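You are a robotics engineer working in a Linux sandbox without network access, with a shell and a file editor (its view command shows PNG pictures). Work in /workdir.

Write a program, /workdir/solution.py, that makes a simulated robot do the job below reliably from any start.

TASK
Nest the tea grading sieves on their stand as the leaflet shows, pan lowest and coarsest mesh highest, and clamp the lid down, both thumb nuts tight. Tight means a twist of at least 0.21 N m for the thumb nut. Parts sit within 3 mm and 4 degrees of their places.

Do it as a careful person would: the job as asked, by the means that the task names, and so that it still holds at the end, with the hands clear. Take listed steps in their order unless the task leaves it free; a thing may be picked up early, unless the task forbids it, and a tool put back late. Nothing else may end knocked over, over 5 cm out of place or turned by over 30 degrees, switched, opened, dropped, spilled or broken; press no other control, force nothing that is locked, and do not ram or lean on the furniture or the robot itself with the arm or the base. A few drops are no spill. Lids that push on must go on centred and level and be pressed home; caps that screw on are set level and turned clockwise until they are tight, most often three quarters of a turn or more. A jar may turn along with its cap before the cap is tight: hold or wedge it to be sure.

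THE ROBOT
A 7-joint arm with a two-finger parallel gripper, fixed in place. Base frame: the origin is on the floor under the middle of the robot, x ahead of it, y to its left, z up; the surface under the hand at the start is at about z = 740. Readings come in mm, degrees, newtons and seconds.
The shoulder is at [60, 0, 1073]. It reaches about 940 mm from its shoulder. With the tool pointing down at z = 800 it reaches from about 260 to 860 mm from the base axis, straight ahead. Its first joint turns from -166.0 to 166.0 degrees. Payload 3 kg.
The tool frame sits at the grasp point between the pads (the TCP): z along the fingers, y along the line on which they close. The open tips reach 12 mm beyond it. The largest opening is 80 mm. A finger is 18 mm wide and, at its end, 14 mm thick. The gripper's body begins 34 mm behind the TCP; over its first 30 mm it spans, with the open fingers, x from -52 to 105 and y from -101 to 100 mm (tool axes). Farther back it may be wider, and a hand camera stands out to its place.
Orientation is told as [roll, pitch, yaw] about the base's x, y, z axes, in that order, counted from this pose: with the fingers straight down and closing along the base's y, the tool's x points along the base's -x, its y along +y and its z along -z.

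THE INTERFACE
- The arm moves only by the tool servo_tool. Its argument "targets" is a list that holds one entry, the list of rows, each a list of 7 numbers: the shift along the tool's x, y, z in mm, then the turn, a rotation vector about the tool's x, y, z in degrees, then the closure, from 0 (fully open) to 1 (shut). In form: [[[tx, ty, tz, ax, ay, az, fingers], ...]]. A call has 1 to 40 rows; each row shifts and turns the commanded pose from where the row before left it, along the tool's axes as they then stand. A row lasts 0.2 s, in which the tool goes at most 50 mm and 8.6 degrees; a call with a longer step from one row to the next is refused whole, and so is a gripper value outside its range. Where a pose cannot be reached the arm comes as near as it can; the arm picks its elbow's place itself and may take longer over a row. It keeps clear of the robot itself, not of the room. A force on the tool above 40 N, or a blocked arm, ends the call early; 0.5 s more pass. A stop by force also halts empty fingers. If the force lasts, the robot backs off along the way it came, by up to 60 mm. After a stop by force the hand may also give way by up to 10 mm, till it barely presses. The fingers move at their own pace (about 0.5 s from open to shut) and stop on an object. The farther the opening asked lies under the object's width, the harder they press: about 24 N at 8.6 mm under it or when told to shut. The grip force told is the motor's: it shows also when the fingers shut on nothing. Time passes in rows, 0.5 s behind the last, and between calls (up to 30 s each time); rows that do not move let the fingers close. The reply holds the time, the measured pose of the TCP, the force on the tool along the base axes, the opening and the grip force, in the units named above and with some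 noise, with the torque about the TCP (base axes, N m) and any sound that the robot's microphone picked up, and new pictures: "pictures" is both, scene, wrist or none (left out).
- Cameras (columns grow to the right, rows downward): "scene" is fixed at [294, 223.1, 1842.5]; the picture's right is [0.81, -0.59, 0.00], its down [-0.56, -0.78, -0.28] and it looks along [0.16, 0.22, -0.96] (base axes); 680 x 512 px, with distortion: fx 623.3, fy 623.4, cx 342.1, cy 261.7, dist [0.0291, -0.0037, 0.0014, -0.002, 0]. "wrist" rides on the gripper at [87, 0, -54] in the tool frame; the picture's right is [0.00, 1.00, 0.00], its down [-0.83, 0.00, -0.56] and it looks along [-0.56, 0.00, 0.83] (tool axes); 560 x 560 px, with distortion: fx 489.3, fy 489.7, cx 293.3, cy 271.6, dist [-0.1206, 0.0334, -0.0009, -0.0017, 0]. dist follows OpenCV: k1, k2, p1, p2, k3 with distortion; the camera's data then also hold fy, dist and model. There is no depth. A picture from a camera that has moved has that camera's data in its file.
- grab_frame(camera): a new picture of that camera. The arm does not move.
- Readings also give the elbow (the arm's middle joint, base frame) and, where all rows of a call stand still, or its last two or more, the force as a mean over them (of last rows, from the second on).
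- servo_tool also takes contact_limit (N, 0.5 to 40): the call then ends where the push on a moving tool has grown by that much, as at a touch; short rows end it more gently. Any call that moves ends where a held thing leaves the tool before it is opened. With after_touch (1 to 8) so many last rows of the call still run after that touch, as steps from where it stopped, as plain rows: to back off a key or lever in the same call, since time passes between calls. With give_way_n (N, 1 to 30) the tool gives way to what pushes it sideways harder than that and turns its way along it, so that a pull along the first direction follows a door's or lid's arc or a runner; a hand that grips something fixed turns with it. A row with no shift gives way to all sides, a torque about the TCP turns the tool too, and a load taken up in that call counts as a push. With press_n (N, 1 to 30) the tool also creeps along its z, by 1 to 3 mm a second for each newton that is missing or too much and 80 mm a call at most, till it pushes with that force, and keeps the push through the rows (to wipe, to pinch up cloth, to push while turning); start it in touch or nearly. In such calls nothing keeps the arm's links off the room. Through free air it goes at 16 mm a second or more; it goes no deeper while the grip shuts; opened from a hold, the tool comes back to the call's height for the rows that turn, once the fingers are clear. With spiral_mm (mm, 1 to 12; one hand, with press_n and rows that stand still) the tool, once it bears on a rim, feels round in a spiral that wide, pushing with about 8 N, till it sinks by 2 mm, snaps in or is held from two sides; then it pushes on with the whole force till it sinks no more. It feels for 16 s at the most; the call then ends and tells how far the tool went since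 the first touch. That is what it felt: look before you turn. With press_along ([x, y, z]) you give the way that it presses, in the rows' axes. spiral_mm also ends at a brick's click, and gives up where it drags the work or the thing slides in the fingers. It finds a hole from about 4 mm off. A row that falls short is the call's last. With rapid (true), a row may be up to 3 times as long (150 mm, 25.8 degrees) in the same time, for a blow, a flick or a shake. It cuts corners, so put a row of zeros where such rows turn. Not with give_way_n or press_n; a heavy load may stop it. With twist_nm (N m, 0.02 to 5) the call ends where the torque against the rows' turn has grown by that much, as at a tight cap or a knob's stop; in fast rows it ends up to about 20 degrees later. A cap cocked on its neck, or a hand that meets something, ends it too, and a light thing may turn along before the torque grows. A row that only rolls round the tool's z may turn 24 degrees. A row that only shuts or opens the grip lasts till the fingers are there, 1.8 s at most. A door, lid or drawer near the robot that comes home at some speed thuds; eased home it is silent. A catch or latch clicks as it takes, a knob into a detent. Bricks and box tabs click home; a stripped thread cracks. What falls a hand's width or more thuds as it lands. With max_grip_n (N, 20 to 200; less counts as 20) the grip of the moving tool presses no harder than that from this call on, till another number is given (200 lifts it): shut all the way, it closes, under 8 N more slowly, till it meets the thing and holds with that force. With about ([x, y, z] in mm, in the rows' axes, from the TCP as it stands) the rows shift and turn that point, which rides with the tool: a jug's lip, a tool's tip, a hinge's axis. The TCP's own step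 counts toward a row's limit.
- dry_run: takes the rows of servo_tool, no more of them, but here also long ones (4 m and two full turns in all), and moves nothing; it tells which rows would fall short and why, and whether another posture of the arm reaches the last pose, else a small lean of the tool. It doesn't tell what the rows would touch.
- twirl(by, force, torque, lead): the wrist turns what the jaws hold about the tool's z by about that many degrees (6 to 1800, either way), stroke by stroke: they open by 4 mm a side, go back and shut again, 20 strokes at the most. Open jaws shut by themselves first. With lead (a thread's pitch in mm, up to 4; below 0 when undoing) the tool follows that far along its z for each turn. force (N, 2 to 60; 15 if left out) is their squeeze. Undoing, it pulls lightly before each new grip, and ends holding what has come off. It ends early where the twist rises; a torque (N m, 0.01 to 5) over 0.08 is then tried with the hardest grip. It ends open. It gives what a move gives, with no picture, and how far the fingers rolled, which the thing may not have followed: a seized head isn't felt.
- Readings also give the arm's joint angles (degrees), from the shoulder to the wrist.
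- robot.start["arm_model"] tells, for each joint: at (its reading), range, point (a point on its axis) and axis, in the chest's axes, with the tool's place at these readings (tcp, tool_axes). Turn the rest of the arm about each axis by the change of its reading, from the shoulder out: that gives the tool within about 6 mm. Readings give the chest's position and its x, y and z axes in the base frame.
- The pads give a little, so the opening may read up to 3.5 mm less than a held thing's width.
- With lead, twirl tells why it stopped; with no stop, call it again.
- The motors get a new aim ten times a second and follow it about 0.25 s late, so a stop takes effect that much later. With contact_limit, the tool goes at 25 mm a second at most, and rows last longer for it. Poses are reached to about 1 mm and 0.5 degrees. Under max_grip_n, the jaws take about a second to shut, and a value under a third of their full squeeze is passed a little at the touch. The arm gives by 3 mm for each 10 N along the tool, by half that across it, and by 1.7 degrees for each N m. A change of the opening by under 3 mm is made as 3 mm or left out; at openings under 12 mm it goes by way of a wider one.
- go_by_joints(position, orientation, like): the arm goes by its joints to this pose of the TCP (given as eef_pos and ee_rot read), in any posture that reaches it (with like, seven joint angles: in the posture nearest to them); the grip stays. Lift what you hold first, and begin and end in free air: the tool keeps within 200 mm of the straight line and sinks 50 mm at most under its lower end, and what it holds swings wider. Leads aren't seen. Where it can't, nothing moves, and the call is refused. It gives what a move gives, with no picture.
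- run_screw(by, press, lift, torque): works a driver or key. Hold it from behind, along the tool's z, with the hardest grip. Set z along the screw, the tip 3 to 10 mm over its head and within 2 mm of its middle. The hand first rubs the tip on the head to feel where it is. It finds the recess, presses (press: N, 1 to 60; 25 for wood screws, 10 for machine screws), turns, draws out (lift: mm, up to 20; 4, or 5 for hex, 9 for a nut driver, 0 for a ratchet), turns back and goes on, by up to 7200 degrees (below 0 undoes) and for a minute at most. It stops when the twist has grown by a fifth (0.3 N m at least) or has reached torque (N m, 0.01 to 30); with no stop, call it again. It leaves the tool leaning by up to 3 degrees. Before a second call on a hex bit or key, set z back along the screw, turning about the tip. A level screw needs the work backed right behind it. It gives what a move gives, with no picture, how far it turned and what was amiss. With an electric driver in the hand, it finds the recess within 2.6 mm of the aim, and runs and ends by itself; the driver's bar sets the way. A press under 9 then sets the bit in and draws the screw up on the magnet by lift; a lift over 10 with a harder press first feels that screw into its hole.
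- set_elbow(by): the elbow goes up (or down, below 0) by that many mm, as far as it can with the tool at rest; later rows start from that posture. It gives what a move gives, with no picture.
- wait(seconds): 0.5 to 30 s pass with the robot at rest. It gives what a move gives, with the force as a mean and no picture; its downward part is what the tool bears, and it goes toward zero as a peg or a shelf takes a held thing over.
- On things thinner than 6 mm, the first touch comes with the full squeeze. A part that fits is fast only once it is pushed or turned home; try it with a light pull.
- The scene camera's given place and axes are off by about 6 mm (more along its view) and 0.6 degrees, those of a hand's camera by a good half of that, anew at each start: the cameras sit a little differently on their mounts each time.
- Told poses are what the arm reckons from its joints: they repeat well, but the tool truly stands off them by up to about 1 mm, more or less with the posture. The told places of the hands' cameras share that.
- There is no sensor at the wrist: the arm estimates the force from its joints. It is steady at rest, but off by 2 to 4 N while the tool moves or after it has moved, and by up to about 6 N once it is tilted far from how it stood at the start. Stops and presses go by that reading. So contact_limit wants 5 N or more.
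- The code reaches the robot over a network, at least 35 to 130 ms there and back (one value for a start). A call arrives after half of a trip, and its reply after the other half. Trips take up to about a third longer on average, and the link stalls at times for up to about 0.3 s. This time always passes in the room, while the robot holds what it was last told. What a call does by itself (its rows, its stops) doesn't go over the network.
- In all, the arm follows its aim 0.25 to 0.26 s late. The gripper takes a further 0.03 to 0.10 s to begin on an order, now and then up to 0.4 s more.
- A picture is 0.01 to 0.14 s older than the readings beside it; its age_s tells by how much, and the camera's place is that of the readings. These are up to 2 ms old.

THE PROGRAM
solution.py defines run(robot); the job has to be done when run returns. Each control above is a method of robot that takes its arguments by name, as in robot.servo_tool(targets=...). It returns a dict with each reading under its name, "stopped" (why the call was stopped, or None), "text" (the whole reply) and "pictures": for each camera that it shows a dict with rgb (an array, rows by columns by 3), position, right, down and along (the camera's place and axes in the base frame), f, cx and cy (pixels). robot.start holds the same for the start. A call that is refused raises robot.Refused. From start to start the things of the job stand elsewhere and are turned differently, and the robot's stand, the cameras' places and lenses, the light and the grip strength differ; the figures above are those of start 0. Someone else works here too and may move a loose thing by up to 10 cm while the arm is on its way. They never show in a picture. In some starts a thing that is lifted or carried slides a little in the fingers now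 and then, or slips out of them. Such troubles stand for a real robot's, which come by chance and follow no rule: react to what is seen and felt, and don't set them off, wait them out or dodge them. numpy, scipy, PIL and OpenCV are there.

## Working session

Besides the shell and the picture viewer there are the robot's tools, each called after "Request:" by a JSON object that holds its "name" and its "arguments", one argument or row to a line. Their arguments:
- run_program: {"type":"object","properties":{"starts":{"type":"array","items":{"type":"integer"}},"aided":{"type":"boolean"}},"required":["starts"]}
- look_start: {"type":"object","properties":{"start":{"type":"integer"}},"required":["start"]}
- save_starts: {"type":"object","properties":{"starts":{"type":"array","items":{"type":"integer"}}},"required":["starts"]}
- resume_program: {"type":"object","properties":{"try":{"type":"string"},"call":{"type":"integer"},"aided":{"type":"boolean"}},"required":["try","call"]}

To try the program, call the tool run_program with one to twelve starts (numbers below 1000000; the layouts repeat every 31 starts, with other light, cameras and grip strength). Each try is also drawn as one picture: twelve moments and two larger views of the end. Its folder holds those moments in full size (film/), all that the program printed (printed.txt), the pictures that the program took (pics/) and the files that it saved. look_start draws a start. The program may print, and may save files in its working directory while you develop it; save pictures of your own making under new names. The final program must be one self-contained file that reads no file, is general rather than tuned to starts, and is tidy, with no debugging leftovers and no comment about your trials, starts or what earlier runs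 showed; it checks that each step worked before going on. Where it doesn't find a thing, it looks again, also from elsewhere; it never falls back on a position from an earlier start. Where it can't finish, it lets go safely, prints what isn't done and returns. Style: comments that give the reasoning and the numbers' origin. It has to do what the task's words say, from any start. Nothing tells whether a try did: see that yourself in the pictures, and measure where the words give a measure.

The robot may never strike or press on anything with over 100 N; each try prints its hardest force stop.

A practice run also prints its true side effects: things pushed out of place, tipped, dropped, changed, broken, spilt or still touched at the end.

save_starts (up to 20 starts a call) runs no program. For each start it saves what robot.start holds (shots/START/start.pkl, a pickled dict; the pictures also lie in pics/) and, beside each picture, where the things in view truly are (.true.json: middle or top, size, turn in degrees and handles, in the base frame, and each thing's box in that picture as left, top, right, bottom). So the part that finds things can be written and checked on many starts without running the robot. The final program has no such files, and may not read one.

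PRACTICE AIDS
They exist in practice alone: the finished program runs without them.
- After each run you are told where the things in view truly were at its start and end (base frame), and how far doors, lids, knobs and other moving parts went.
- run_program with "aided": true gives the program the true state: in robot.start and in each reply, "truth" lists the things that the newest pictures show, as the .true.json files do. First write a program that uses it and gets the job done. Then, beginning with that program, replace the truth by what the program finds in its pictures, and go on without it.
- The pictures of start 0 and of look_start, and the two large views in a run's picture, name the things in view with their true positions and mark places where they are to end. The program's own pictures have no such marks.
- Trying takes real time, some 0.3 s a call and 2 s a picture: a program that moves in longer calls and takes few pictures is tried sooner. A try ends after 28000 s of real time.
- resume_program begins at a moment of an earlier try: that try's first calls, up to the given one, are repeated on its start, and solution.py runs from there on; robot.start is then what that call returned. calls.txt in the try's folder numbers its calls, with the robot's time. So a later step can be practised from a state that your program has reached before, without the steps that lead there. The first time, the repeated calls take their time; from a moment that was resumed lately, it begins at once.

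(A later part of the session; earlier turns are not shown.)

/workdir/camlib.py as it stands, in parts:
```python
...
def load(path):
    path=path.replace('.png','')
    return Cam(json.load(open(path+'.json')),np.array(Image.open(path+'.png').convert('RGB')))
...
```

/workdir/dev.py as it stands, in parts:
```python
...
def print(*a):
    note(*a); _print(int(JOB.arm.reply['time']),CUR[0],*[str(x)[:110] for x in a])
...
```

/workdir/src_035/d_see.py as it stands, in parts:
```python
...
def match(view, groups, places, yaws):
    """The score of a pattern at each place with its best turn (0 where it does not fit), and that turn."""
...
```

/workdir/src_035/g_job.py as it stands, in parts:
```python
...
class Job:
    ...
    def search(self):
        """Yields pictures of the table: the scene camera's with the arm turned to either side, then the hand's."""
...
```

Request:
{"name": "run_program", "arguments": {
  "starts": [200,201,202,203,204,205,206,207,208,209,210,211],
  "aided": false
}}

```text
start 200: the program ran to its end; ended at 831 s after 346 calls; force stops 0; side effects: none; picture: runs/035_start200/film.png
truly, at the start (base frame, mm): sieve stand middle [683.0, 105.0, 849.0], turned -82.0 degrees; brass pan middle [736.0, -344.0, 756.0], turned 92.0 degrees; blue sieve middle [617.0, 307.0, 756.0], turned -90.0 degrees; green sieve middle [561.0, -89.0, 756.0], turned -82.0 degrees; yellow sieve middle [716.0, 454.0, 756.0], turned 87.0 degrees; orange sieve middle [693.0, -106.0, 756.0], turned -89.0 degrees; red sieve middle [407.0, 199.0, 756.0], turned 70.0 degrees; sieve lid middle [382.0, 384.0, 753.0], turned 16.0 degrees; clamp bar middle [555.0, 104.0, 758.0], turned -83.0 degrees; thumb nut middle [413.0, 93.0, 748.0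], turned 90.0 degrees; thumb nut middle [646.0, -232.0, 748.0], turned 160.0 degrees; bar rest middle [555.0, 104.0, 746.0], turned -83.0 degrees
truly, at the end (base frame, mm): sieve stand middle [682.0, 104.0, 849.0], turned -82.0 degrees; brass pan middle [682.0, 104.0, 772.0], turned 131.0 degrees; blue sieve middle [682.0, 104.0, 796.0], turned -106.0 degrees; green sieve middle [682.0, 105.0, 820.0], turned -64.0 degrees; yellow sieve middle [683.0, 105.0, 844.0], turned 59.0 degrees; orange sieve middle [683.0, 105.0, 868.0], turned -70.0 degrees; red sieve middle [683.0, 105.0, 892.0], turned 47.0 degrees; sieve lid middle [683.0, 104.0, 913.0], turned -27.0 degrees; clamp bar middle [682.0, 105.0, 933.0], turned -83.0 degrees; thumb nut middle [672.0, 184.0, 946.0], turned -174.0 degrees; leaflet middle [918.0, -31.0, 873.0], turned -92.0 degrees
The sieves are nested, the lid is clamped and both nuts are tight.

start 201: the program ran to its end; ended at 904 s after 378 calls; force stops 0; side effects: none; picture: runs/035_start201/film.png
truly, at the start (base frame, mm): sieve stand middle [621.0, 156.0, 849.0], turned -91.0 degrees; brass pan middle [639.0, -228.0, 756.0], turned -112.0 degrees; blue sieve middle [648.0, 342.0, 756.0], turned -85.0 degrees; green sieve middle [347.0, 90.0, 756.0], turned 38.0 degrees; yellow sieve middle [693.0, 485.0, 756.0], turned 106.0 degrees; orange sieve middle [548.0, -88.0, 756.0], turned -90.0 degrees; red sieve middle [287.0, 250.0, 756.0], turned -10.0 degrees; sieve lid middle [473.0, 506.0, 753.0], turned -78.0 degrees; clamp bar middle [490.0, 212.0, 758.0], turned -101.0 degrees; thumb nut middle [415.0, -22.0, 748.0], turned -94.0 degrees; thumb nut middle [473.0, -229.0, 748.0], turned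 111.0 degrees; bar rest middle [490.0, 212.0, 746.0], turned -101.0 degrees
truly, at the end (base frame, mm): sieve stand middle [620.0, 156.0, 849.0], turned -91.0 degrees; brass pan middle [621.0, 155.0, 772.0], turned -84.0 degrees; blue sieve middle [621.0, 154.0, 796.0], turned -100.0 degrees; green sieve middle [621.0, 155.0, 820.0], turned -93.0 degrees; yellow sieve middle [620.0, 155.0, 844.0], turned 75.0 degrees; orange sieve middle [621.0, 155.0, 868.0], turned -71.0 degrees; red sieve middle [621.0, 155.0, 892.0], turned -160.0 degrees; sieve lid middle [620.0, 155.0, 913.0], turned -115.0 degrees; clamp bar middle [620.0, 155.0, 933.0], turned -91.0 degrees; thumb nut middle [619.0, 76.0, 946.0], turned -96.0 degrees; thumb nut middle [622.0, 236.0, 946.0], turned 153.0 degrees; bar rest middle [490.0, 212.0, 746.0], turned -101.0 degrees; leaflet middle [877.0, 74.0, 873.0], turned -84.0 degrees
Trouble: the red sieve has moved
The sieves are nested, the lid is clamped and both nuts are tight.

start 202: the program ran to its end; ended at 914 s after 394 calls; force stops 0; side effects: none; picture: runs/035_start202/film.png
truly, at the start (base frame, mm): sieve stand middle [662.0, 383.0, 849.0], turned -47.0 degrees; brass pan middle [938.0, 147.0, 756.0], turned 76.0 degrees; blue sieve middle [513.0, 519.0, 756.0], turned -38.0 degrees; green sieve middle [770.0, 197.0, 756.0], turned -50.0 degrees; yellow sieve middle [502.0, 746.0, 756.0], turned -163.0 degrees; orange sieve middle [740.0, -59.0, 756.0], turned -62.0 degrees; red sieve middle [400.0, 317.0, 756.0], turned -99.0 degrees; sieve lid middle [324.0, 542.0, 753.0], turned 173.0 degrees; clamp bar middle [585.0, 303.0, 758.0], turned -45.0 degrees; thumb nut middle [795.0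, 42.0, 748.0], turned 28.0 degrees; thumb nut middle [652.0, 131.0, 748.0], turned -162.0 degrees; bar rest middle [585.0, 303.0, 746.0], turned -45.0 degrees
truly, at the end (base frame, mm): sieve stand middle [662.0, 383.0, 849.0], turned -47.0 degrees; brass pan middle [661.0, 383.0, 772.0], turned 103.0 degrees; blue sieve middle [661.0, 384.0, 796.0], turned -57.0 degrees; green sieve middle [662.0, 383.0, 820.0], turned -33.0 degrees; yellow sieve middle [662.0, 383.0, 844.0], turned 175.0 degrees; orange sieve middle [661.0, 384.0, 868.0], turned -25.0 degrees; red sieve middle [661.0, 385.0, 892.0], turned -112.0 degrees; sieve lid middle [661.0, 384.0, 913.0], turned 140.0 degrees; clamp bar middle [661.0, 384.0, 933.0], turned -47.0 degrees; thumb nut middle [608.0, 442.0, 946.0], turned 51.0 degrees; thumb nut middle [716.0, 324.0, 946.0], turned -159.0 degrees; bar rest middle [585.0, 303.0, 746.0], turned -45.0 degrees; leaflet middle [850.0, 618.0, 873.0], turned -36.0 degrees
Trouble: the blue sieve has moved
The sieves are nested, the lid is clamped and both nuts are tight.

start 203: the program ran to its end; ended at 987 s after 436 calls; force stops 0; side effects: none; picture: runs/035_start203/film.png
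truly, at the start (base frame, mm): sieve stand middle [530.0, 460.0, 849.0], turned -45.0 degrees; brass pan middle [697.0, 43.0, 756.0], turned -125.0 degrees; blue sieve middle [415.0, 648.0, 756.0], turned 32.0 degrees; green sieve middle [587.0, 230.0, 756.0], turned -130.0 degrees; yellow sieve middle [298.0, 796.0, 756.0], turned 92.0 degrees; orange sieve middle [725.0, 350.0, 756.0], turned -12.0 degrees; red sieve middle [206.0, 484.0, 756.0], turned 143.0 degrees; sieve lid middle [152.0, 685.0, 753.0], turned -94.0 degrees; clamp bar middle [427.0, 332.0, 758.0], turned -60.0 degrees; thumb nut middle [686.0, 473.0, 748.0], turned -168.0 degrees; thumb nut middle [583.0, 104.0, 748.0], turned 47.0 degrees; bar rest middle [427.0, 332.0, 746.0], turned -60.0 degrees
truly, at the end (base frame, mm): sieve stand middle [530.0, 460.0, 849.0], turned -45.0 degrees; brass pan middle [530.0, 459.0, 772.0], turned -85.0 degrees; blue sieve middle [531.0, 459.0, 796.0], turned 16.0 degrees; green sieve middle [531.0, 459.0, 820.0], turned -105.0 degrees; yellow sieve middle [531.0, 460.0, 844.0], turned 62.0 degrees; orange sieve middle [530.0, 459.0, 868.0], turned -40.0 degrees; red sieve middle [530.0, 459.0, 892.0], turned 113.0 degrees; sieve lid middle [529.0, 459.0, 913.0], turned -133.0 degrees; clamp bar middle [530.0, 460.0, 933.0], turned -45.0 degrees; thumb nut middle [586.0, 403.0, 946.0], turned 165.0 degrees; thumb nut middle [473.0, 516.0, 946.0], turned 60.0 degrees; bar rest middle [427.0, 332.0, 746.0], turned -60.0 degrees; leaflet middle [783.0, 585.0, 873.0], turned -41.0 degrees
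Trouble: stopped in row 21: the held thing left the tool; the commanded pose is now the measured one
Trouble: the nut could only be had aslant, and needs a new grip
Trouble: stopped in row 24: the held thing left the tool; the commanded pose is now the measured one
The sieves are nested, the lid is clamped and both nuts are tight.

start 204: the program ran to its end; ended at 921 s after 382 calls; force stops 0; side effects: none; picture: runs/035_start204/film.png
truly, at the start (base frame, mm): sieve stand middle [608.0, 383.0, 849.0], turned -47.0 degrees; brass pan middle [894.0, 199.0, 756.0], turned -115.0 degrees; blue sieve middle [467.0, 506.0, 756.0], turned 125.0 degrees; green sieve middle [674.0, 144.0, 756.0], turned -138.0 degrees; yellow sieve middle [456.0, 716.0, 756.0], turned -39.0 degrees; orange sieve middle [778.0, 289.0, 756.0], turned -45.0 degrees; red sieve middle [335.0, 264.0, 756.0], turned 8.0 degrees; sieve lid middle [246.0, 567.0, 753.0], turned -150.0 degrees; clamp bar middle [448.0, 312.0, 758.0], turned -39.0 degrees; thumb nut middle [440.0, 109.0, 748.0], turned -42.0 degrees; thumb nut middle [776.0, 85.0, 748.0], turned -132.0 degrees; bar rest middle [448.0, 312.0, 746.0], turned -39.0 degrees
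truly, at the end (base frame, mm): sieve stand middle [608.0, 383.0, 849.0], turned -47.0 degrees; brass pan middle [609.0, 382.0, 772.0], turned -91.0 degrees; blue sieve middle [609.0, 383.0, 796.0], turned 108.0 degrees; green sieve middle [609.0, 384.0, 820.0], turned -115.0 degrees; yellow sieve middle [609.0, 383.0, 844.0], turned -67.0 degrees; orange sieve middle [610.0, 383.0, 868.0], turned -32.0 degrees; red sieve middle [610.0, 384.0, 892.0], turned 1.0 degrees; sieve lid middle [611.0, 384.0, 913.0], turned 173.0 degrees; clamp bar middle [609.0, 383.0, 933.0], turned -47.0 degrees; thumb nut middle [662.0, 325.0, 946.0], turned -53.0 degrees; thumb nut middle [553.0, 441.0, 946.0], turned -112.0 degrees; leaflet middle [747.0, 599.0, 873.0], turned -47.0 degrees; bar rest middle [448.0, 312.0, 746.0], turned -39.0 degrees
The sieves are nested, the lid is clamped and both nuts are tight.

start 205: the program ran to its end; ended at 885 s after 384 calls; force stops 0; side effects: none; picture: runs/035_start205/film.png
truly, at the start (base frame, mm): sieve stand middle [602.0, 144.0, 849.0], turned -86.0 degrees; brass pan middle [749.0, -212.0, 756.0], turned -95.0 degrees; blue sieve middle [635.0, 386.0, 756.0], turned -176.0 degrees; green sieve middle [337.0, 47.0, 756.0], turned 85.0 degrees; yellow sieve middle [646.0, 564.0, 756.0], turned 128.0 degrees; orange sieve middle [563.0, -87.0, 756.0], turned -65.0 degrees; red sieve middle [417.0, 330.0, 756.0], turned 95.0 degrees; sieve lid middle [439.0, 558.0, 753.0], turned 54.0 degrees; clamp bar middle [446.0, 108.0, 758.0], turned -102.0 degrees; thumb nut middle [348.0, -100.0, 748.0], turned 75.0 degrees; thumb nut middle [651.0, -267.0, 748.0], turned 26.0 degrees; bar rest middle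 [446.0, 108.0, 746.0], turned -102.0 degrees
truly, at the end (base frame, mm): sieve stand middle [601.0, 144.0, 849.0], turned -86.0 degrees; green sieve middle [602.0, 143.0, 820.0], turned -60.0 degrees; yellow sieve middle [602.0, 144.0, 844.0], turned 91.0 degrees; orange sieve middle [602.0, 144.0, 868.0], turned -41.0 degrees; red sieve middle [603.0, 144.0, 892.0], turned 63.0 degrees; sieve lid middle [604.0, 144.0, 913.0], turned 13.0 degrees; clamp bar middle [602.0, 143.0, 933.0], turned 94.0 degrees; thumb nut middle [607.0, 64.0, 946.0], turned 87.0 degrees; thumb nut middle [595.0, 224.0, 946.0], turned 64.0 degrees; bar rest middle [446.0, 108.0, 746.0], turned -102.0 degrees; leaflet middle [889.0, 122.0, 873.0], turned -84.0 degrees
The sieves are nested, the lid is clamped and both nuts are tight.

start 206: the program ran to its end; ended at 888 s after 373 calls; force stops 0; side effects: none; picture: runs/035_start206/film.png
truly, at the start (base frame, mm): sieve stand middle [576.0, 493.0, 849.0], turned -45.0 degrees; brass pan middle [874.0, 311.0, 756.0], turned 122.0 degrees; blue sieve middle [375.0, 619.0, 756.0], turned -15.0 degrees; green sieve middle [579.0, 256.0, 756.0], turned -40.0 degrees; yellow sieve middle [339.0, 816.0, 756.0], turned -143.0 degrees; orange sieve middle [719.0, 354.0, 756.0], turned -41.0 degrees; red sieve middle [266.0, 370.0, 756.0], turned 135.0 degrees; sieve lid middle [174.0, 662.0, 753.0], turned -89.0 degrees; clamp bar middle [427.0, 410.0, 758.0], turned -60.0 degrees; thumb nut middle [707.0, 139.0, 748.0], turned 172.0 degrees; thumb nut middle [520.0, 165.0, 748.0], turned 100.0 degrees; bar rest middle [427.0, 410.0, 746.0], turned -60.0 degrees
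truly, at the end (base frame, mm): sieve stand middle [576.0, 492.0, 849.0], turned -45.0 degrees; brass pan middle [576.0, 493.0, 772.0], turned 146.0 degrees; blue sieve middle [576.0, 493.0, 796.0], turned -34.0 degrees; green sieve middle [576.0, 493.0, 820.0], turned -20.0 degrees; yellow sieve middle [575.0, 494.0, 844.0], turned -173.0 degrees; orange sieve middle [576.0, 493.0, 868.0], turned -27.0 degrees; red sieve middle [575.0, 493.0, 892.0], turned 120.0 degrees; sieve lid middle [575.0, 492.0, 913.0], turned -124.0 degrees; clamp bar middle [576.0, 491.0, 933.0], turned -45.0 degrees; thumb nut middle [519.0, 549.0, 946.0], turned -161.0 degrees; thumb nut middle [632.0, 435.0, 946.0], turned 108.0 degrees; leaflet middle [694.0, 685.0, 873.0], turned -44.0 degrees
The sieves are nested, the lid is clamped and both nuts are tight.

start 207: the program ran to its end; ended at 952 s after 408 calls; force stops 0; side effects: none; picture: runs/035_start207/film.png
truly, at the start (base frame, mm): sieve stand middle [607.0, -56.0, 849.0], turned -86.0 degrees; brass pan middle [801.0, -347.0, 756.0], turned 88.0 degrees; blue sieve middle [663.0, 148.0, 756.0], turned 30.0 degrees; green sieve middle [463.0, -370.0, 756.0], turned -70.0 degrees; yellow sieve middle [741.0, 364.0, 756.0], turned 109.0 degrees; orange sieve middle [624.0, -270.0, 756.0], turned -55.0 degrees; red sieve middle [456.0, 176.0, 756.0], turned 121.0 degrees; sieve lid middle [444.0, 329.0, 753.0], turned 174.0 degrees; clamp bar middle [473.0, -28.0, 758.0], turned -86.0 degrees; thumb nut middle [343.0, -91.0, 748.0], turned 71.0 degrees; thumb nut middle [656.0, -399.0, 748.0], turned -136.0 degrees; bar rest middle [473.0, -28.0, 746.0], turned -86.0 degrees
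truly, at the end (base frame, mm): sieve stand middle [607.0, -56.0, 849.0], turned -85.0 degrees; brass pan middle [607.0, -55.0, 772.0], turned 104.0 degrees; blue sieve middle [608.0, -55.0, 796.0], turned 10.0 degrees; green sieve middle [608.0, -55.0, 820.0], turned -35.0 degrees; yellow sieve middle [607.0, -55.0, 844.0], turned 74.0 degrees; orange sieve middle [608.0, -55.0, 868.0], turned -36.0 degrees; red sieve middle [608.0, -55.0, 892.0], turned 91.0 degrees; sieve lid middle [607.0, -56.0, 913.0], turned 129.0 degrees; clamp bar middle [607.0, -56.0, 933.0], turned -85.0 degrees; thumb nut middle [600.0, 24.0, 946.0], turned -124.0 degrees; bar rest middle [473.0, -27.0, 746.0], turned -87.0 degrees; leaflet middle [892.0, -4.0, 873.0], turned -97.0 degrees
Trouble: stopped in row 4: the held thing left the tool; the commanded pose is now the measured one
Trouble: the pan has moved
Trouble: the nut sits askew in the hand
The sieves are nested, the lid is clamped and both nuts are tight.

start 208: the program ran to its end; ended at 939 s after 419 calls; force stops 0; side effects: none; picture: runs/035_start208/film.png
truly, at the start (base frame, mm): sieve stand middle [544.0, 474.0, 849.0], turned -40.0 degrees; brass pan middle [852.0, 200.0, 756.0], turned 20.0 degrees; blue sieve middle [437.0, 672.0, 756.0], turned 44.0 degrees; green sieve middle [612.0, 265.0, 756.0], turned -29.0 degrees; yellow sieve middle [306.0, 781.0, 756.0], turned 33.0 degrees; orange sieve middle [736.0, 349.0, 756.0], turned 141.0 degrees; red sieve middle [265.0, 369.0, 756.0], turned 172.0 degrees; sieve lid middle [162.0, 653.0, 753.0], turned -28.0 degrees; clamp bar middle [415.0, 387.0, 758.0], turned -40.0 degrees; thumb nut middle [457.0, 155.0, 748.0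], turned -121.0 degrees; thumb nut middle [582.0, 148.0, 748.0], turned -97.0 degrees; bar rest middle [415.0, 387.0, 746.0], turned -40.0 degrees
truly, at the end (base frame, mm): sieve stand middle [544.0, 474.0, 849.0], turned -40.0 degrees; brass pan middle [544.0, 475.0, 772.0], turned 51.0 degrees; blue sieve middle [544.0, 474.0, 796.0], turned 28.0 degrees; green sieve middle [545.0, 474.0, 820.0], turned -9.0 degrees; yellow sieve middle [545.0, 475.0, 844.0], turned 3.0 degrees; orange sieve middle [545.0, 475.0, 868.0], turned 156.0 degrees; red sieve middle [544.0, 475.0, 892.0], turned 157.0 degrees; sieve lid middle [544.0, 474.0, 913.0], turned -62.0 degrees; clamp bar middle [544.0, 475.0, 933.0], turned -41.0 degrees; thumb nut middle [483.0, 526.0, 946.0], turned -106.0 degrees; thumb nut middle [605.0, 422.0, 946.0], turned -88.0 degrees; leaflet middle [739.0, 641.0, 873.0], turned -46.0 degrees
Trouble: stopped in row 7: the held thing left the tool; the commanded pose is now the measured one
The sieves are nested, the lid is clamped and both nuts are tight.

start 209: the program ran to its end; ended at 981 s after 467 calls; force stops 0; side effects: none; picture: runs/035_start209/film.png
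truly, at the start (base frame, mm): sieve stand middle [787.0, 46.0, 849.0], turned -94.0 degrees; brass pan middle [841.0, -350.0, 756.0], turned 121.0 degrees; blue sieve middle [741.0, 246.0, 756.0], turned 86.0 degrees; green sieve middle [634.0, -225.0, 756.0], turned -14.0 degrees; yellow sieve middle [796.0, 410.0, 756.0], turned 157.0 degrees; orange sieve middle [826.0, -163.0, 756.0], turned -90.0 degrees; red sieve middle [559.0, 245.0, 756.0], turned -8.0 degrees; sieve lid middle [628.0, 395.0, 753.0], turned -64.0 degrees; clamp bar middle [598.0, 45.0, 758.0], turned -79.0 degrees; thumb nut middle [674.0, -102.0, 748.0], turned -168.0 degrees; thumb nut middle [706.0, -357.0, 748.0], turned -54.0 degrees; bar rest middle [598.0, 45.0, 746.0], turned -79.0 degrees
truly, at the end (base frame, mm): sieve stand middle [786.0, 46.0, 849.0], turned -94.0 degrees; brass pan middle [787.0, 46.0, 772.0], turned 152.0 degrees; blue sieve middle [786.0, 46.0, 796.0], turned 72.0 degrees; green sieve middle [786.0, 46.0, 820.0], turned 7.0 degrees; yellow sieve middle [786.0, 46.0, 844.0], turned 128.0 degrees; orange sieve middle [787.0, 47.0, 868.0], turned -74.0 degrees; red sieve middle [786.0, 47.0, 892.0], turned -33.0 degrees; sieve lid middle [786.0, 48.0, 913.0], turned -93.0 degrees; clamp bar middle [786.0, 47.0, 933.0], turned -95.0 degrees; thumb nut middle [780.0, -34.0, 946.0], turned -174.0 degrees; thumb nut middle [792.0, 126.0, 946.0], turned 21.0 degrees; leaflet middle [1020.0, -5.0, 873.0], turned -94.0 degrees
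Trouble: the blue sieve has moved
Trouble: stopped in row 4: the held thing left the tool; the commanded pose is now the measured one
Trouble: stopped in row 4: the held thing left the tool; the commanded pose is now the measured one
Trouble: stopped in row 7: the held thing left the tool; the commanded pose is now the measured one
Trouble: the nut could only be had aslant, and needs a new grip
The sieves are nested, the lid is clamped and both nuts are tight.

start 210: the program ran to its end; ended at 866 s after 375 calls; force stops 0; side effects: none; picture: runs/035_start210/film.png
truly, at the start (base frame, mm): sieve stand middle [530.0, -389.0, 849.0], turned -135.0 degrees; brass pan middle [296.0, -683.0, 756.0], turned 10.0 degrees; blue sieve middle [693.0, -279.0, 756.0], turned -131.0 degrees; green sieve middle [313.0, -436.0, 756.0], turned 47.0 degrees; yellow sieve middle [854.0, -219.0, 756.0], turned -110.0 degrees; orange sieve middle [395.0, -552.0, 756.0], turned -126.0 degrees; red sieve middle [436.0, -115.0, 756.0], turned -8.0 degrees; sieve lid middle [670.0, 45.0, 753.0], turned -172.0 degrees; clamp bar middle [449.0, -262.0, 758.0], turned -135.0 degrees; thumb nut middle [270.0, -521.0, 748.0], turned -140.0 degrees; thumb nut middle [299.0, -187.0, 748.0], turned -158.0 degrees
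truly, at the end (base frame, mm): sieve stand middle [530.0, -389.0, 849.0], turned -135.0 degrees; brass pan middle [531.0, -389.0, 772.0], turned 40.0 degrees; blue sieve middle [531.0, -390.0, 796.0], turned -146.0 degrees; green sieve middle [532.0, -390.0, 820.0], turned 68.0 degrees; yellow sieve middle [531.0, -389.0, 844.0], turned -134.0 degrees; sieve lid middle [531.0, -388.0, 913.0], turned 143.0 degrees; clamp bar middle [531.0, -389.0, 933.0], turned -135.0 degrees; thumb nut middle [587.0, -332.0, 946.0], turned -155.0 degrees; leaflet middle [722.0, -527.0, 873.0], turned -137.0 degrees; bar rest middle [449.0, -262.0, 746.0], turned -135.0 degrees
Trouble: the orange sieve has moved
The sieves are nested, the lid is clamped and both nuts are tight.

start 211: the program ran to its end; ended at 1028 s after 460 calls; force stops 0; side effects: none; picture: runs/035_start211/film.png
truly, at the start (base frame, mm): sieve stand middle [535.0, 480.0, 849.0], turned -41.0 degrees; brass pan middle [833.0, 194.0, 756.0], turned -35.0 degrees; blue sieve middle [393.0, 600.0, 756.0], turned -51.0 degrees; green sieve middle [591.0, 271.0, 756.0], turned -44.0 degrees; yellow sieve middle [240.0, 795.0, 756.0], turned 171.0 degrees; orange sieve middle [718.0, 337.0, 756.0], turned -61.0 degrees; red sieve middle [277.0, 492.0, 756.0], turned -58.0 degrees; sieve lid middle [171.0, 615.0, 753.0], turned 76.0 degrees; clamp bar middle [414.0, 355.0, 758.0], turned -30.0 degrees; thumb nut middle [443.0, 212.0, 748.0], turned -38.0 degrees; thumb nut middle [771.0, 102.0, 748.0], turned 8.0 degrees; bar rest middle [414.0, 355.0, 746.0], turned -30.0 degrees
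truly, at the end (base frame, mm): sieve stand middle [535.0, 479.0, 849.0], turned -41.0 degrees; brass pan middle [536.0, 479.0, 772.0], turned -5.0 degrees; blue sieve middle [536.0, 479.0, 796.0], turned -69.0 degrees; green sieve middle [536.0, 479.0, 820.0], turned -26.0 degrees; yellow sieve middle [536.0, 480.0, 844.0], turned 140.0 degrees; orange sieve middle [536.0, 479.0, 868.0], turned -42.0 degrees; red sieve middle [536.0, 480.0, 892.0], turned -79.0 degrees; sieve lid middle [536.0, 480.0, 913.0], turned 45.0 degrees; clamp bar middle [536.0, 479.0, 933.0], turned -41.0 degrees; thumb nut middle [596.0, 427.0, 946.0], turned -40.0 degrees; thumb nut middle [474.0, 531.0, 946.0], turned 47.0 degrees; leaflet middle [755.0, 593.0, 873.0], turned -47.0 degrees; bar rest middle [414.0, 355.0, 746.0], turned -30.0 degrees
Trouble: stopped in row 5: the held thing left the tool; the commanded pose is now the measured one
Trouble: stopped in row 6: the held thing left the tool; the commanded pose is now the measured one
Trouble: stopped in row 5: the held thing left the tool; the commanded pose is now the measured one
The sieves are nested, the lid is clamped and both nuts are tight.
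```

```bash
cd /workdir && cat > t_off.py <<'E'
import json,numpy as np,glob,re,sys
names=['brass pan','blue sieve','green sieve','yellow sieve','orange sieve','red sieve','sieve lid','clamp bar']
A=[];B=[];C=[]
for d in sorted(sum((glob.glob(f'runs/{p}_*') for p in sys.argv[1:]),[])):
    try: L=json.load(open(d+'/log.json'))
    except: continue
    S=None; first={}; last={}
    for e in L:
        T={t['name']:t for t in e['truth']}
        if 'sieve stand' in T: S=T['sieve stand']
        if S is None or not e['stand']: continue
        a=np.radians(e['stand'][3]); R=np.array([[np.cos(a),np.sin(a)],[-np.sin(a),np.cos(a)]])
        for k,n in enumerate(names):
            if n in T:
                o=R@(np.array(T[n]['centre'][:2])-S['centre'][:2])
                z=[772,796,820,844,868,892,913,933][k]
                if np.hypot(*o)<6 and abs(T[n]['centre'][2]-z)<1.5:
                    first.setdefault(n,o); last[n]=o
    if len(last)<8: continue
    seen={}
    for l in open(d+'/detail.txt'):
        m=re.search(r'locate (.*) True .*in stand \[(.*?)\]',l)
        if m:
            v=np.array(m[2].split(),float)
            if np.hypot(*v[:2])<6: seen[m[1]]=v[:2]
    sn=[seen.get({'brass pan':'pan','sieve lid':'lid','clamp bar':'bar'}.get(n,n),np.zeros(2)) for n in names]
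    f=lambda v:' '.join(f'{o[0]:4.1f},{o[1]:4.1f}' for o in v)
    print(d[5:]); print('  seen ',f(sn)); print('  first',f([first[n] for n in names])); print('  last ',f([last[n] for n in names]))
    A.append(sn);B.append([first[n] for n in names]);C.append([last[n] for n in names])
for t,X in (('seen',A),('first',B),('last',C)):
    X=np.array(X); print(t,'mean',f(X.mean(0))); print(t,'sd  ',f(X.std(0)))
E
python t_off.py 031 025 020 | tail -60
```

```text
  first  0.1, 1.0  0.8,-1.1  1.1, 0.8  0.1, 1.0  1.1, 0.8  0.1, 1.0  1.0,-0.1  0.0, 0.0
  last   0.0, 0.0  1.0,-0.1  1.1, 0.8  0.1, 1.0  1.1, 0.8  0.1, 1.0  1.0,-0.1  0.0, 0.0
025_start93
  seen  -0.7,-1.2  0.1,-0.5  0.7, 0.3  0.6,-0.3  1.0, 0.6  0.5, 0.7  0.6,-0.7 -0.7,-0.6
  first -0.6,-0.8  0.8,-0.6  1.4, 0.2  0.8,-0.6  1.4, 0.2  1.4, 0.2  0.8,-0.6 -0.6,-0.8
  last   0.0, 0.0  0.8,-0.6  1.4, 0.2  1.4, 0.2  0.6, 0.8  0.6, 0.8  0.0, 0.0  0.0, 0.0
031_start120
  seen  -0.5, 0.9  1.0,-0.5  1.4,-0.2  0.1, 0.5  0.6, 0.8  0.4, 1.0  0.5, 0.2 -0.0, 0.3
  first -0.0, 1.4  1.4, 0.0  1.4, 0.0  0.7, 0.7  1.4, 1.4  1.4, 1.4  0.7, 0.7  0.7, 0.7
  last   0.7,-0.7  0.7,-0.7  1.4, 0.0  0.7, 0.7  0.7, 0.7 -0.7, 0.7 -1.4,-0.0  0.0, 0.0
031_start121
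  seen  -0.8, 0.2  0.2, 0.0  0.5,-0.4  0.5, 0.7  0.8,-0.4  0.7, 0.5  0.7,-0.4 -0.2, 0.5
  first -1.2, 0.7  0.0, 0.0  0.0, 0.0 -0.3, 1.0  0.0, 0.0  0.7, 1.2  0.0, 0.0 -0.3, 1.0
  last  -1.0,-0.3  0.0, 0.0  0.0, 0.0 -0.3, 1.0  0.0, 0.0 -1.2, 0.7 -1.0,-0.3 -0.3, 1.0
031_start122
  seen  -0.8, 0.2  0.9,-0.0  0.6, 1.4  0.0, 1.0  0.6, 0.8 -0.4, 1.3 -0.0, 1.0  0.3, 0.1
  first -1.1, 0.9  1.0, 0.1  0.9, 2.1 -0.1, 1.0  0.9, 1.1 -0.1, 1.0 -0.1, 1.0  0.0, 0.0
  last  -0.1, 1.0 -0.1, 1.0 -0.1, 2.0 -0.1, 2.0 -0.1, 1.0 -0.1, 2.0  0.9, 1.1  0.0, 0.0
031_start123
  seen   0.5,-0.5  0.4,-0.6  0.2, 0.6  1.0,-0.2  0.2, 0.4  0.7, 0.7  0.1,-0.1 -0.2, 1.0
  first  1.0,-0.1  1.0,-0.1  0.1, 1.0  0.0, 0.0  0.1, 1.0  0.1, 1.0  0.0, 0.0  0.1, 1.0
  last   1.0,-0.1  1.0,-0.1  1.1, 0.8  1.0,-0.1  0.0, 0.0  0.1, 1.0  0.0, 0.0  0.1, 1.0
031_start124
  seen  -0.5,-0.2  0.9,-1.1  0.7,-1.4  0.3,-0.9 -0.2,-0.1  0.4, 0.4  0.1,-0.2  0.9, 0.4
  first  0.0, 0.0  0.8,-0.6  0.8,-0.6  0.8,-0.6  0.0, 0.0  0.6, 0.8  0.6, 0.8  0.6, 0.8
  last   0.8,-0.6  1.6,-1.1  1.1,-2.0  0.8,-0.6  0.8,-0.6  0.6, 0.8  0.8,-0.6  1.4, 0.2
031_start125
  seen   0.9, 0.7  0.9,-0.1 -0.3,-0.0  1.0, 0.5  1.1,-0.5  0.6,-0.2  0.1,-0.3  0.3,-0.1
  first  2.0,-0.1  2.0,-1.1  1.0,-1.0  2.0,-0.1  2.0,-1.1  1.0,-1.0  1.0,-1.0  1.0,-1.0
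  last   1.0, 1.0  1.0,-0.0  1.0,-0.0  1.0,-0.0  2.0,-0.1  1.0,-0.0  1.0,-0.0  1.0,-0.0
031_start126
  seen   0.0,-0.5  0.3, 0.2 -0.2, 1.3  0.5, 0.3  1.6, 0.2  0.4, 0.9  0.1,-0.0 -0.3, 0.4
  first  0.0, 0.0  0.8, 0.6  0.2, 1.4  0.8, 0.6  1.6, 1.2  0.2, 1.4  0.8, 0.6 -0.6, 0.8
  last   0.0, 0.0 -0.6, 0.8  0.2, 1.4  0.8, 0.6  0.8, 0.6  0.2, 1.4  0.0, 0.0 -0.6, 0.8
031_start127
  seen  -0.4, 1.1  1.2, 1.0  0.3, 1.1  0.6, 0.6 -0.3, 0.4  0.3, 0.8 -0.7, 0.6 -0.4, 0.5
  first -0.9, 2.1  1.3, 1.5 -0.1, 1.4 -0.1, 1.4 -0.8, 0.7 -0.1, 1.4 -1.5, 1.3 -0.8, 0.7
  last  -0.1, 1.4 -0.1, 1.4 -0.1, 1.4 -0.1, 1.4 -0.1, 1.4  0.7, 0.8  0.7, 0.8  0.7, 0.8
031_start128
  seen   0.4,-0.1  0.5,-0.4  0.8,-0.4 -0.3,-0.3  0.6, 0.2  0.1,-0.1  0.3,-0.2 -0.3,-0.1
  first  0.7,-0.7  0.7,-0.7  0.7,-0.7 -0.7,-0.7  0.7,-0.7 -0.7,-0.7  0.0, 0.0 -0.7,-0.7
  last   1.4,-0.0  1.4,-0.0  1.4,-0.0  0.0, 0.0  0.7, 0.7  0.0, 0.0  0.7, 0.7  0.0, 0.0
031_start129
  seen   0.4, 0.1  0.4, 0.9  0.5, 0.9 -0.1, 0.4  0.8, 0.4 -0.1, 0.3 -0.2, 0.7 -0.1,-0.3
  first  0.0, 0.0  0.7, 1.2  0.7, 1.2 -0.2, 1.0  0.7, 1.2 -0.2, 1.0  0.7, 1.2  0.0, 0.0
  last  -1.0,-0.2  0.0, 0.0 -1.0,-0.2 -1.7,-1.4 -1.0,-0.2 -0.2, 1.0 -0.2, 1.0  0.0, 0.0
031_start130
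  seen   0.3, 0.7  1.4, 0.6  0.8,-0.3 -0.2,-0.6 -0.3, 0.9  0.0,-0.1  0.1,-0.3 -0.5,-0.7
  first  0.1, 1.0  2.0,-0.1  0.9,-1.1 -0.1,-1.0  0.1, 1.0  0.0, 0.0  1.0,-0.1 -0.1,-1.0
  last   1.1, 0.9  1.0,-0.1  0.9,-1.1  0.0, 0.0  0.1, 1.0  0.0, 0.0  1.0,-0.1 -0.1,-1.0
031_start131
  seen  -0.1,-0.5  0.7, 0.0 -0.1, 0.9 -0.7, 1.4 -0.1, 1.0 -0.7, 0.1  0.8,-0.2 -0.3, 0.1
  first  0.0, 0.0  1.4, 0.3 -0.3, 1.4  0.3, 2.2 -0.3, 1.4 -0.8, 0.6  1.4, 0.3  0.6, 0.8
  last   0.0, 0.0 -0.3, 1.4 -0.3, 1.4 -0.5, 2.8 -0.3, 1.4  0.6, 0.8  2.0, 1.1  0.6, 0.8
seen mean  0.1, 0.1  0.6,-0.1  0.5, 0.3  0.4, 0.2  0.4, 0.4  0.2, 0.4  0.1, 0.0 -0.1, 0.2
seen sd    0.6, 0.6  0.4, 0.6  0.4, 0.6  0.4, 0.6  0.5, 0.5  0.4, 0.5  0.4, 0.4  0.5, 0.5
first mean  0.2, 0.3  0.9,-0.0  0.7, 0.4  0.7, 0.2  0.5, 0.4  0.4, 0.4  0.5, 0.2  0.1, 0.1
first sd    0.8, 0.7  0.6, 0.8  0.6, 0.8  0.8, 0.9  0.7, 0.8  0.7, 0.8  0.6, 0.7  0.7, 0.7
last mean  0.3, 0.2  0.6, 0.2  0.7, 0.3  0.4, 0.4  0.5, 0.5  0.3, 0.4  0.4, 0.2  0.2, 0.3
last sd    0.6, 0.7  0.7, 0.8  0.7, 0.8  0.7, 0.9  0.7, 0.7  0.7, 0.7  0.7, 0.5  0.7, 0.6
```

View /workdir/runs/035_start204/film.png

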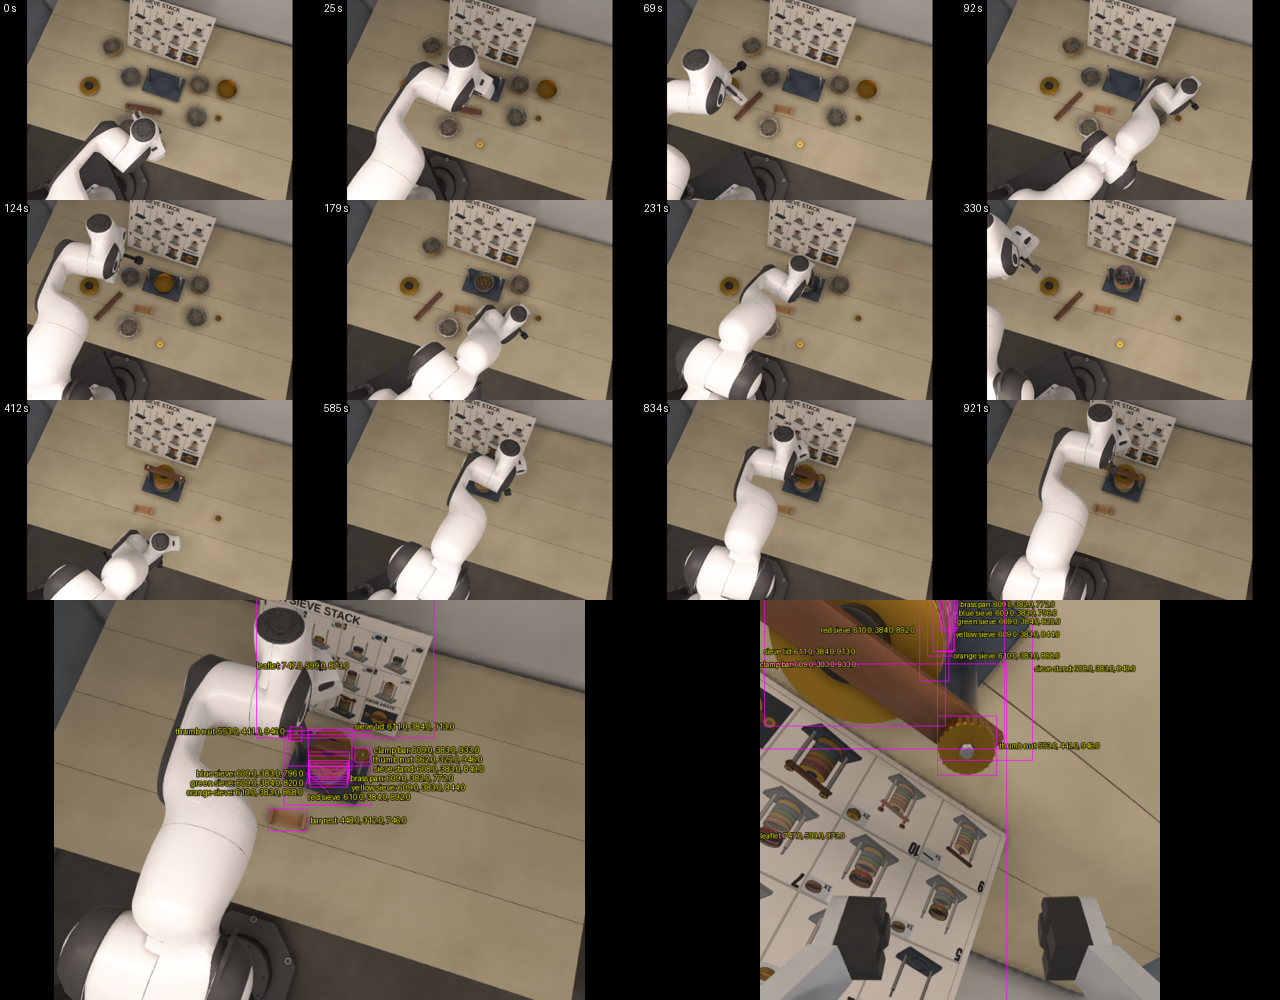

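```bash
cd /workdir && cat > t_drift.py <<'E'
import json,numpy as np,glob,re,sys
names=['brass pan','blue sieve','green sieve','yellow sieve','orange sieve','red sieve','sieve lid','clamp bar']
for d in sorted(sum((glob.glob(f'runs/{p}*') for p in sys.argv[1:]),[])):
    L=json.load(open(d+'/log.json')); print(d)
    tw=[(float(l.split()[0]),l) for l in open(d+'/detail.txt') if ' twirl ' in l]
    S0=None
    for e in L:
        if not re.match('tighten|fit_nut/assemble/look|fit_bar/assemble/look',e['tag']): continue
        T={t['name']:t for t in e['truth']}
        if 'sieve stand' not in T: continue
        S=np.array(T['sieve stand']['centre'][:2]); S0=S if S0 is None else S0
        w=[re.search(r'twirl (-?\d+ .)',l)[1] for tt,l in tw if 0<=e['time']-tt<2.5]
        f=lambda n:'%2d,%2d'%tuple(np.array(T[n]['centre'][:2])-S0) if n in T else '  .  '
        print(f"{e['time']:5.0f} {e['tag'][:7]} {w[0] if w else '':6}",f('sieve stand'),'|','  '.join(f(n) for n in names),'| yaw',[int(T[n]['yaw']) for n in ('sieve stand','red sieve','sieve lid','clamp bar') if n in T])
E
python t_drift.py 031_start120 031_start131 031_start129 031_start122
```

```text
runs/031_start120
  363 fit_bar         0, 0 |  0, 1   1, 1   1, 1   0, 1   0, 2   0, 2   0, 1   0, 1 | yaw [-46, -76, -66, -46]
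  403 fit_nut         0, 0 |  0, 1   1, 1   1, 1   0, 1   0, 2   0, 2   0, 1   0, 1 | yaw [-46, -76, -66, -46]
  445 fit_nut         0, 0 |  0, 1   1, 1   1, 1   0, 1   0, 2   0, 2   0, 1   0, 1 | yaw [-46, -76, -66, -46]
  452 tighten         0, 0 |  0, 1   1, 1   1, 1   0, 1   0, 2   0, 2   0, 1   0, 1 | yaw [-46, -76, -66, -46]
  507 tighten 720 F   0, 0 |  0, 1   1, 0   1, 1   0, 1   0, 2   0, 1   0, 1   0, 0 | yaw [-46, -76, -66, -46]
  564 tighten 720 F   0, 0 |  0, 0   1, 0   0, 1  -1, 1   0, 2   0, 1   0, 1   0, 0 | yaw [-46, -76, -66, -46]
  600 tighten 372 F   0, 0 |  0, 0   1, 0   0, 1  -1, 1   0, 1   0, 1   0, 0   0, 0 | yaw [-46, -76, -66, -46]
  612 tighten 100 F   0, 0 |  0, 0   1, 0   0, 1  -1, 1   0, 1   0, 1   0, 0  -1, 0 | yaw [-46, -76, -66, -46]
  625 tighten 100 F   0,-1 |  0, 0   1, 0   0, 0  -1, 0  -1, 1  -1, 1   0, 0  -1, 0 | yaw [-46, -77, -67, -46]
  637 tighten 100 F   0,-1 |  0, 0   1, 0   0, 0  -1, 0  -1, 1  -1, 0  -1, 0  -1,-1 | yaw [-46, -77, -67, -47]
  658 tighten 100 T   0,-1 |  0,-1   1,-1   0, 0  -1, 0  -1, 0  -1, 0  -1,-1  -1,-1 | yaw [-46, -77, -67, -47]
  668 tighten         0,-1 |  0,-1   1,-1   0, 0  -1, 0  -1, 0  -1, 0  -1,-1  -1,-1 | yaw [-46, -77, -67, -47]
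  723 tighten 720 F   0,-1 |  0,-1   1,-1   0, 0  -1, 0  -1, 0  -1, 0  -1,-1  -1,-1 | yaw [-46, -77, -67, -47]
  780 tighten 720 F   0,-1 |  0,-1   1,-1   0, 0  -1, 0  -1, 0  -1, 0  -1,-1  -1,-1 | yaw [-46, -77, -67, -47]
  815 tighten 460 F  -1,-1 |  0,-1   0,-1   0, 0  -1, 0  -1, 0  -1, 0  -1,-1  -1,-1 | yaw [-46, -77, -67, -47]
  828 tighten 100 F  -1,-1 |  0,-1   0,-1   0, 0  -1, 0  -1, 0  -1, 0  -1,-1  -1,-1 | yaw [-46, -77, -67, -47]
  842 tighten 100 F  -1,-1 |  0,-1   0,-1   0, 0  -1, 0  -1, 0  -2,-1  -2,-1  -1,-1 | yaw [-46, -77, -67, -47]
  865 tighten 100 T  -1,-1 |  0,-1   0,-1   0, 0  -1, 0  -1, 0  -2,-1  -2,-2  -1,-1 | yaw [-46, -77, -67, -47]
runs/031_start122
  386 fit_bar         0, 0 |  0, 1   1, 1   1, 2   0, 1   0, 1   0, 1   0, 1   0, 0 | yaw [-93, -115, -91, -93]
  423 fit_nut         0, 0 |  0, 0   1, 1   1, 2   0, 1   0, 1   0, 1   0, 1   0, 0 | yaw [-93, -115, -91, -94]
  464 fit_nut         0, 0 |  0, 1   1, 1   1, 2   0, 2   0, 1   0, 2   0, 1   0, 0 | yaw [-93, -115, -91, -93]
  471 tighten         0, 0 |  0, 1   1, 1   1, 2   0, 2   0, 1   0, 2   0, 1   0, 0 | yaw [-93, -115, -91, -93]
  525 tighten 720 F   0, 0 |  0, 1   1, 1   1, 2   0, 2   0, 1   0, 2   0, 1   0, 0 | yaw [-93, -115, -91, -93]
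  579 tighten 720 F   0, 0 |  0, 1   1, 1   1, 2   0, 2   0, 1   0, 2   0, 1   0, 0 | yaw [-93, -115, -91, -93]
  625 tighten 529 F   0, 0 |  0, 0   1, 1   1, 2   0, 1   0, 1   0, 2   0, 1   0, 0 | yaw [-93, -115, -91, -93]
  640 tighten 100 F   0, 0 |  0, 0   1, 1   1, 2   0, 2   0, 1   0, 2   0, 1   0, 0 | yaw [-93, -115, -91, -93]
  653 tighten 100 F   0, 0 |  0, 0   1, 1   1, 2   0, 1   0, 1   0, 2   0, 1   0, 0 | yaw [-93, -115, -91, -93]
  677 tighten 100 F   0, 0 |  0, 0   1, 1   0, 2   0, 1   0, 1   0, 2   0, 1   0, 0 | yaw [-93, -115, -91, -93]
  696 tighten 100 T   0, 0 |  0, 0   1, 1   0, 2   0, 1   0, 1   0, 2   0, 1   0, 0 | yaw [-93, -115, -91, -93]
  704 tighten         0, 0 |  0, 0   1, 1   0, 2   0, 1   0, 1   0, 2   0, 1   0, 0 | yaw [-93, -115, -91, -93]
  759 tighten 720 F   0, 0 |  0, 0   1, 1   0, 2   0, 1   0, 1   0, 2   1, 1   0, 0 | yaw [-93, -115, -91, -93]
  813 tighten 720 F   0, 0 |  0, 0   1, 1   1, 2   0, 1   0, 1   0, 2   1, 1   0, 0 | yaw [-93, -115, -91, -93]
  848 tighten 457 F   0, 0 |  0, 1   0, 1   0, 2   0, 2   0, 1   0, 2   1, 1   0, 0 | yaw [-93, -115, -91, -93]
  862 tighten 100 F   0, 0 |  0, 1   0, 1   0, 2   0, 2   0, 1   0, 2   1, 1   0, 0 | yaw [-93, -115, -91, -93]
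  876 tighten 100 F   0, 0 |  0, 1   0, 1   0, 2   0, 2   0, 1   0, 2   1, 1   0, 0 | yaw [-93, -115, -91, -93]
  899 tighten 100 T   0, 0 |  0, 1   0, 1   0, 2   0, 2   0, 1   0, 2   1, 1   0, 0 | yaw [-93, -115, -91, -93]
runs/031_start129
  377 fit_bar         0, 0 |  0, 0   0, 0   0, 0  -1,-1   0, 0   0, 1   1, 1   0, 0 | yaw [-104, -155, -112, 76]
  412 fit_nut         0, 0 |  0, 0   0, 0  -1, 0  -1,-1   0, 0   0, 1   0, 1   0, 0 | yaw [-104, -155, -112, 76]
  456 fit_nut         0, 0 |  0, 0   0, 0  -1, 0  -1,-1   0, 0   0, 1   0, 1   0, 0 | yaw [-104, -155, -112, 76]
  463 tighten         0, 0 |  0, 0   0, 0  -1, 0  -1,-1   0, 0   0, 1   0, 1   0, 0 | yaw [-104, -155, -112, 76]
  520 tighten 720 F   0, 0 |  0, 0   0, 0  -1, 0  -1,-1  -1, 0   0, 1   0, 1   0, 0 | yaw [-104, -155, -112, 76]
  574 tighten 720 F   0, 0 |  0, 0   0, 0  -1, 0  -1,-1  -1, 0   0, 1   0, 1   0, 0 | yaw [-104, -155, -112, 76]
  616 tighten 532 F   0, 0 |  0, 0   0, 0  -1, 0  -1,-1  -1, 0   0, 1   0, 1   0, 0 | yaw [-104, -155, -112, 76]
  631 tighten 100 F   0, 0 | -1, 0   0, 0  -1, 0  -2,-1  -1, 0   0, 1   0, 1   0, 0 | yaw [-104, -156, -112, 76]
  652 tighten 100 T   0, 0 | -1, 0   0, 0  -1, 0  -2,-1  -1, 0   0, 1   0, 1   0, 0 | yaw [-104, -156, -112, 76]
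  661 tighten         0, 0 | -1, 0   0, 0  -1, 0  -2,-1  -1, 0   0, 1   0, 1   0, 0 | yaw [-104, -156, -112, 76]
  716 tighten 720 F   0, 0 | -1, 0   0, 0  -1, 0  -2,-1  -1, 0   0, 1   0, 1   0, 0 | yaw [-104, -156, -112, 76]
  770 tighten 720 F   0, 0 | -1, 0   0, 0  -1, 0  -2,-1  -1, 0   0, 1   0, 1   0, 0 | yaw [-104, -156, -112, 76]
  815 tighten 594 F   0, 0 | -1, 0   0, 0  -1, 0  -2,-1  -1, 0   0, 1   0, 1   0, 0 | yaw [-104, -156, -112, 76]
  829 tighten 100 F   0, 0 | -1, 0   0, 0  -1, 0  -2,-1  -1, 0   0, 1   0, 1   0, 0 | yaw [-104, -156, -112, 76]
  848 tighten 100 T   0, 0 | -1, 0   0, 0  -1, 0  -2,-1  -1, 0   0, 1   0, 1   0, 0 | yaw [-104, -156, -112, 76]
runs/031_start131
  374 fit_bar         0, 0 |  0, 0   1, 0   1, 1   2, 1   1, 1   1, 0   1,-1   1, 0 | yaw [-146, 174, 98, -146]
  412 fit_nut         0, 0 |  0,-1   1, 0   1, 1   2, 1   1, 1   1, 0   1,-1   1, 0 | yaw [-146, 174, 98, -146]
  454 fit_nut         0, 0 |  0,-1   1, 0   1, 1   2, 1   1, 1   1, 0   1,-1   1, 1 | yaw [-146, 174, 98, -146]
  462 tighten         0, 0 |  0,-1   1, 0   1, 1   2, 1   1, 1   1, 0   1,-1   1, 1 | yaw [-146, 174, 98, -146]
  517 tighten 720 F   0, 0 |  0,-1   1, 0   1, 1   2, 1   1, 1   1, 0   1,-1   1, 0 | yaw [-146, 174, 98, -146]
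  567 tighten 720 F   0, 0 |  0,-1   1, 0   1, 0   1, 1   1, 0   1, 0   1,-1   1, 0 | yaw [-146, 174, 98, -146]
  603 tighten 450 F   0,-1 |  0,-1   1, 0   1, 0   1, 1   1, 0   1, 0   1,-1   1, 0 | yaw [-146, 174, 98, -146]
  616 tighten 100 F   0,-1 |  0,-1   1, 0   1, 0   1, 1   1, 0   1, 0   1,-1   1,-1 | yaw [-146, 174, 98, -146]
  630 tighten 100 F   0,-1 |  0,-1   1, 0   1, 0   2, 1   1, 0   1,-1   2,-2   1,-1 | yaw [-146, 174, 98, -146]
  652 tighten 100 T   0,-1 |  0,-1   1, 0   1, 0   2, 1   1, 0   1,-1   2,-2   1,-1 | yaw [-146, 174, 98, -146]
  660 tighten         0,-1 |  0,-1   1, 0   1, 0   2, 1   1, 0   1,-1   2,-2   1,-1 | yaw [-146, 174, 98, -146]
  717 tighten 720 F   0,-1 |  0,-1   1, 0   1, 0   2, 1   1, 0   1,-1   2,-2   1,-1 | yaw [-146, 174, 98, -146]
  772 tighten 720 F   0,-1 |  0,-1   1, 0   1, 0   2, 1   1, 0   1,-1   2,-2   1,-1 | yaw [-146, 174, 98, -146]
  811 tighten 524 F   0,-1 |  0,-1   1, 0   1, 0   2, 1   1, 0   1,-1   2,-2   1,-1 | yaw [-146, 174, 98, -146]
  824 tighten 100 F   0,-1 |  0,-1   1, 0   1, 0   2, 1   1, 0   1,-1   2,-2   1,-1 | yaw [-146, 174, 98, -146]
  843 tighten 100 T   0,-1 |  0,-1   1, 0   1, 0   2, 1   1, 0   1,-1   2,-2   1,-1 | yaw [-146, 174, 98, -146]
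```

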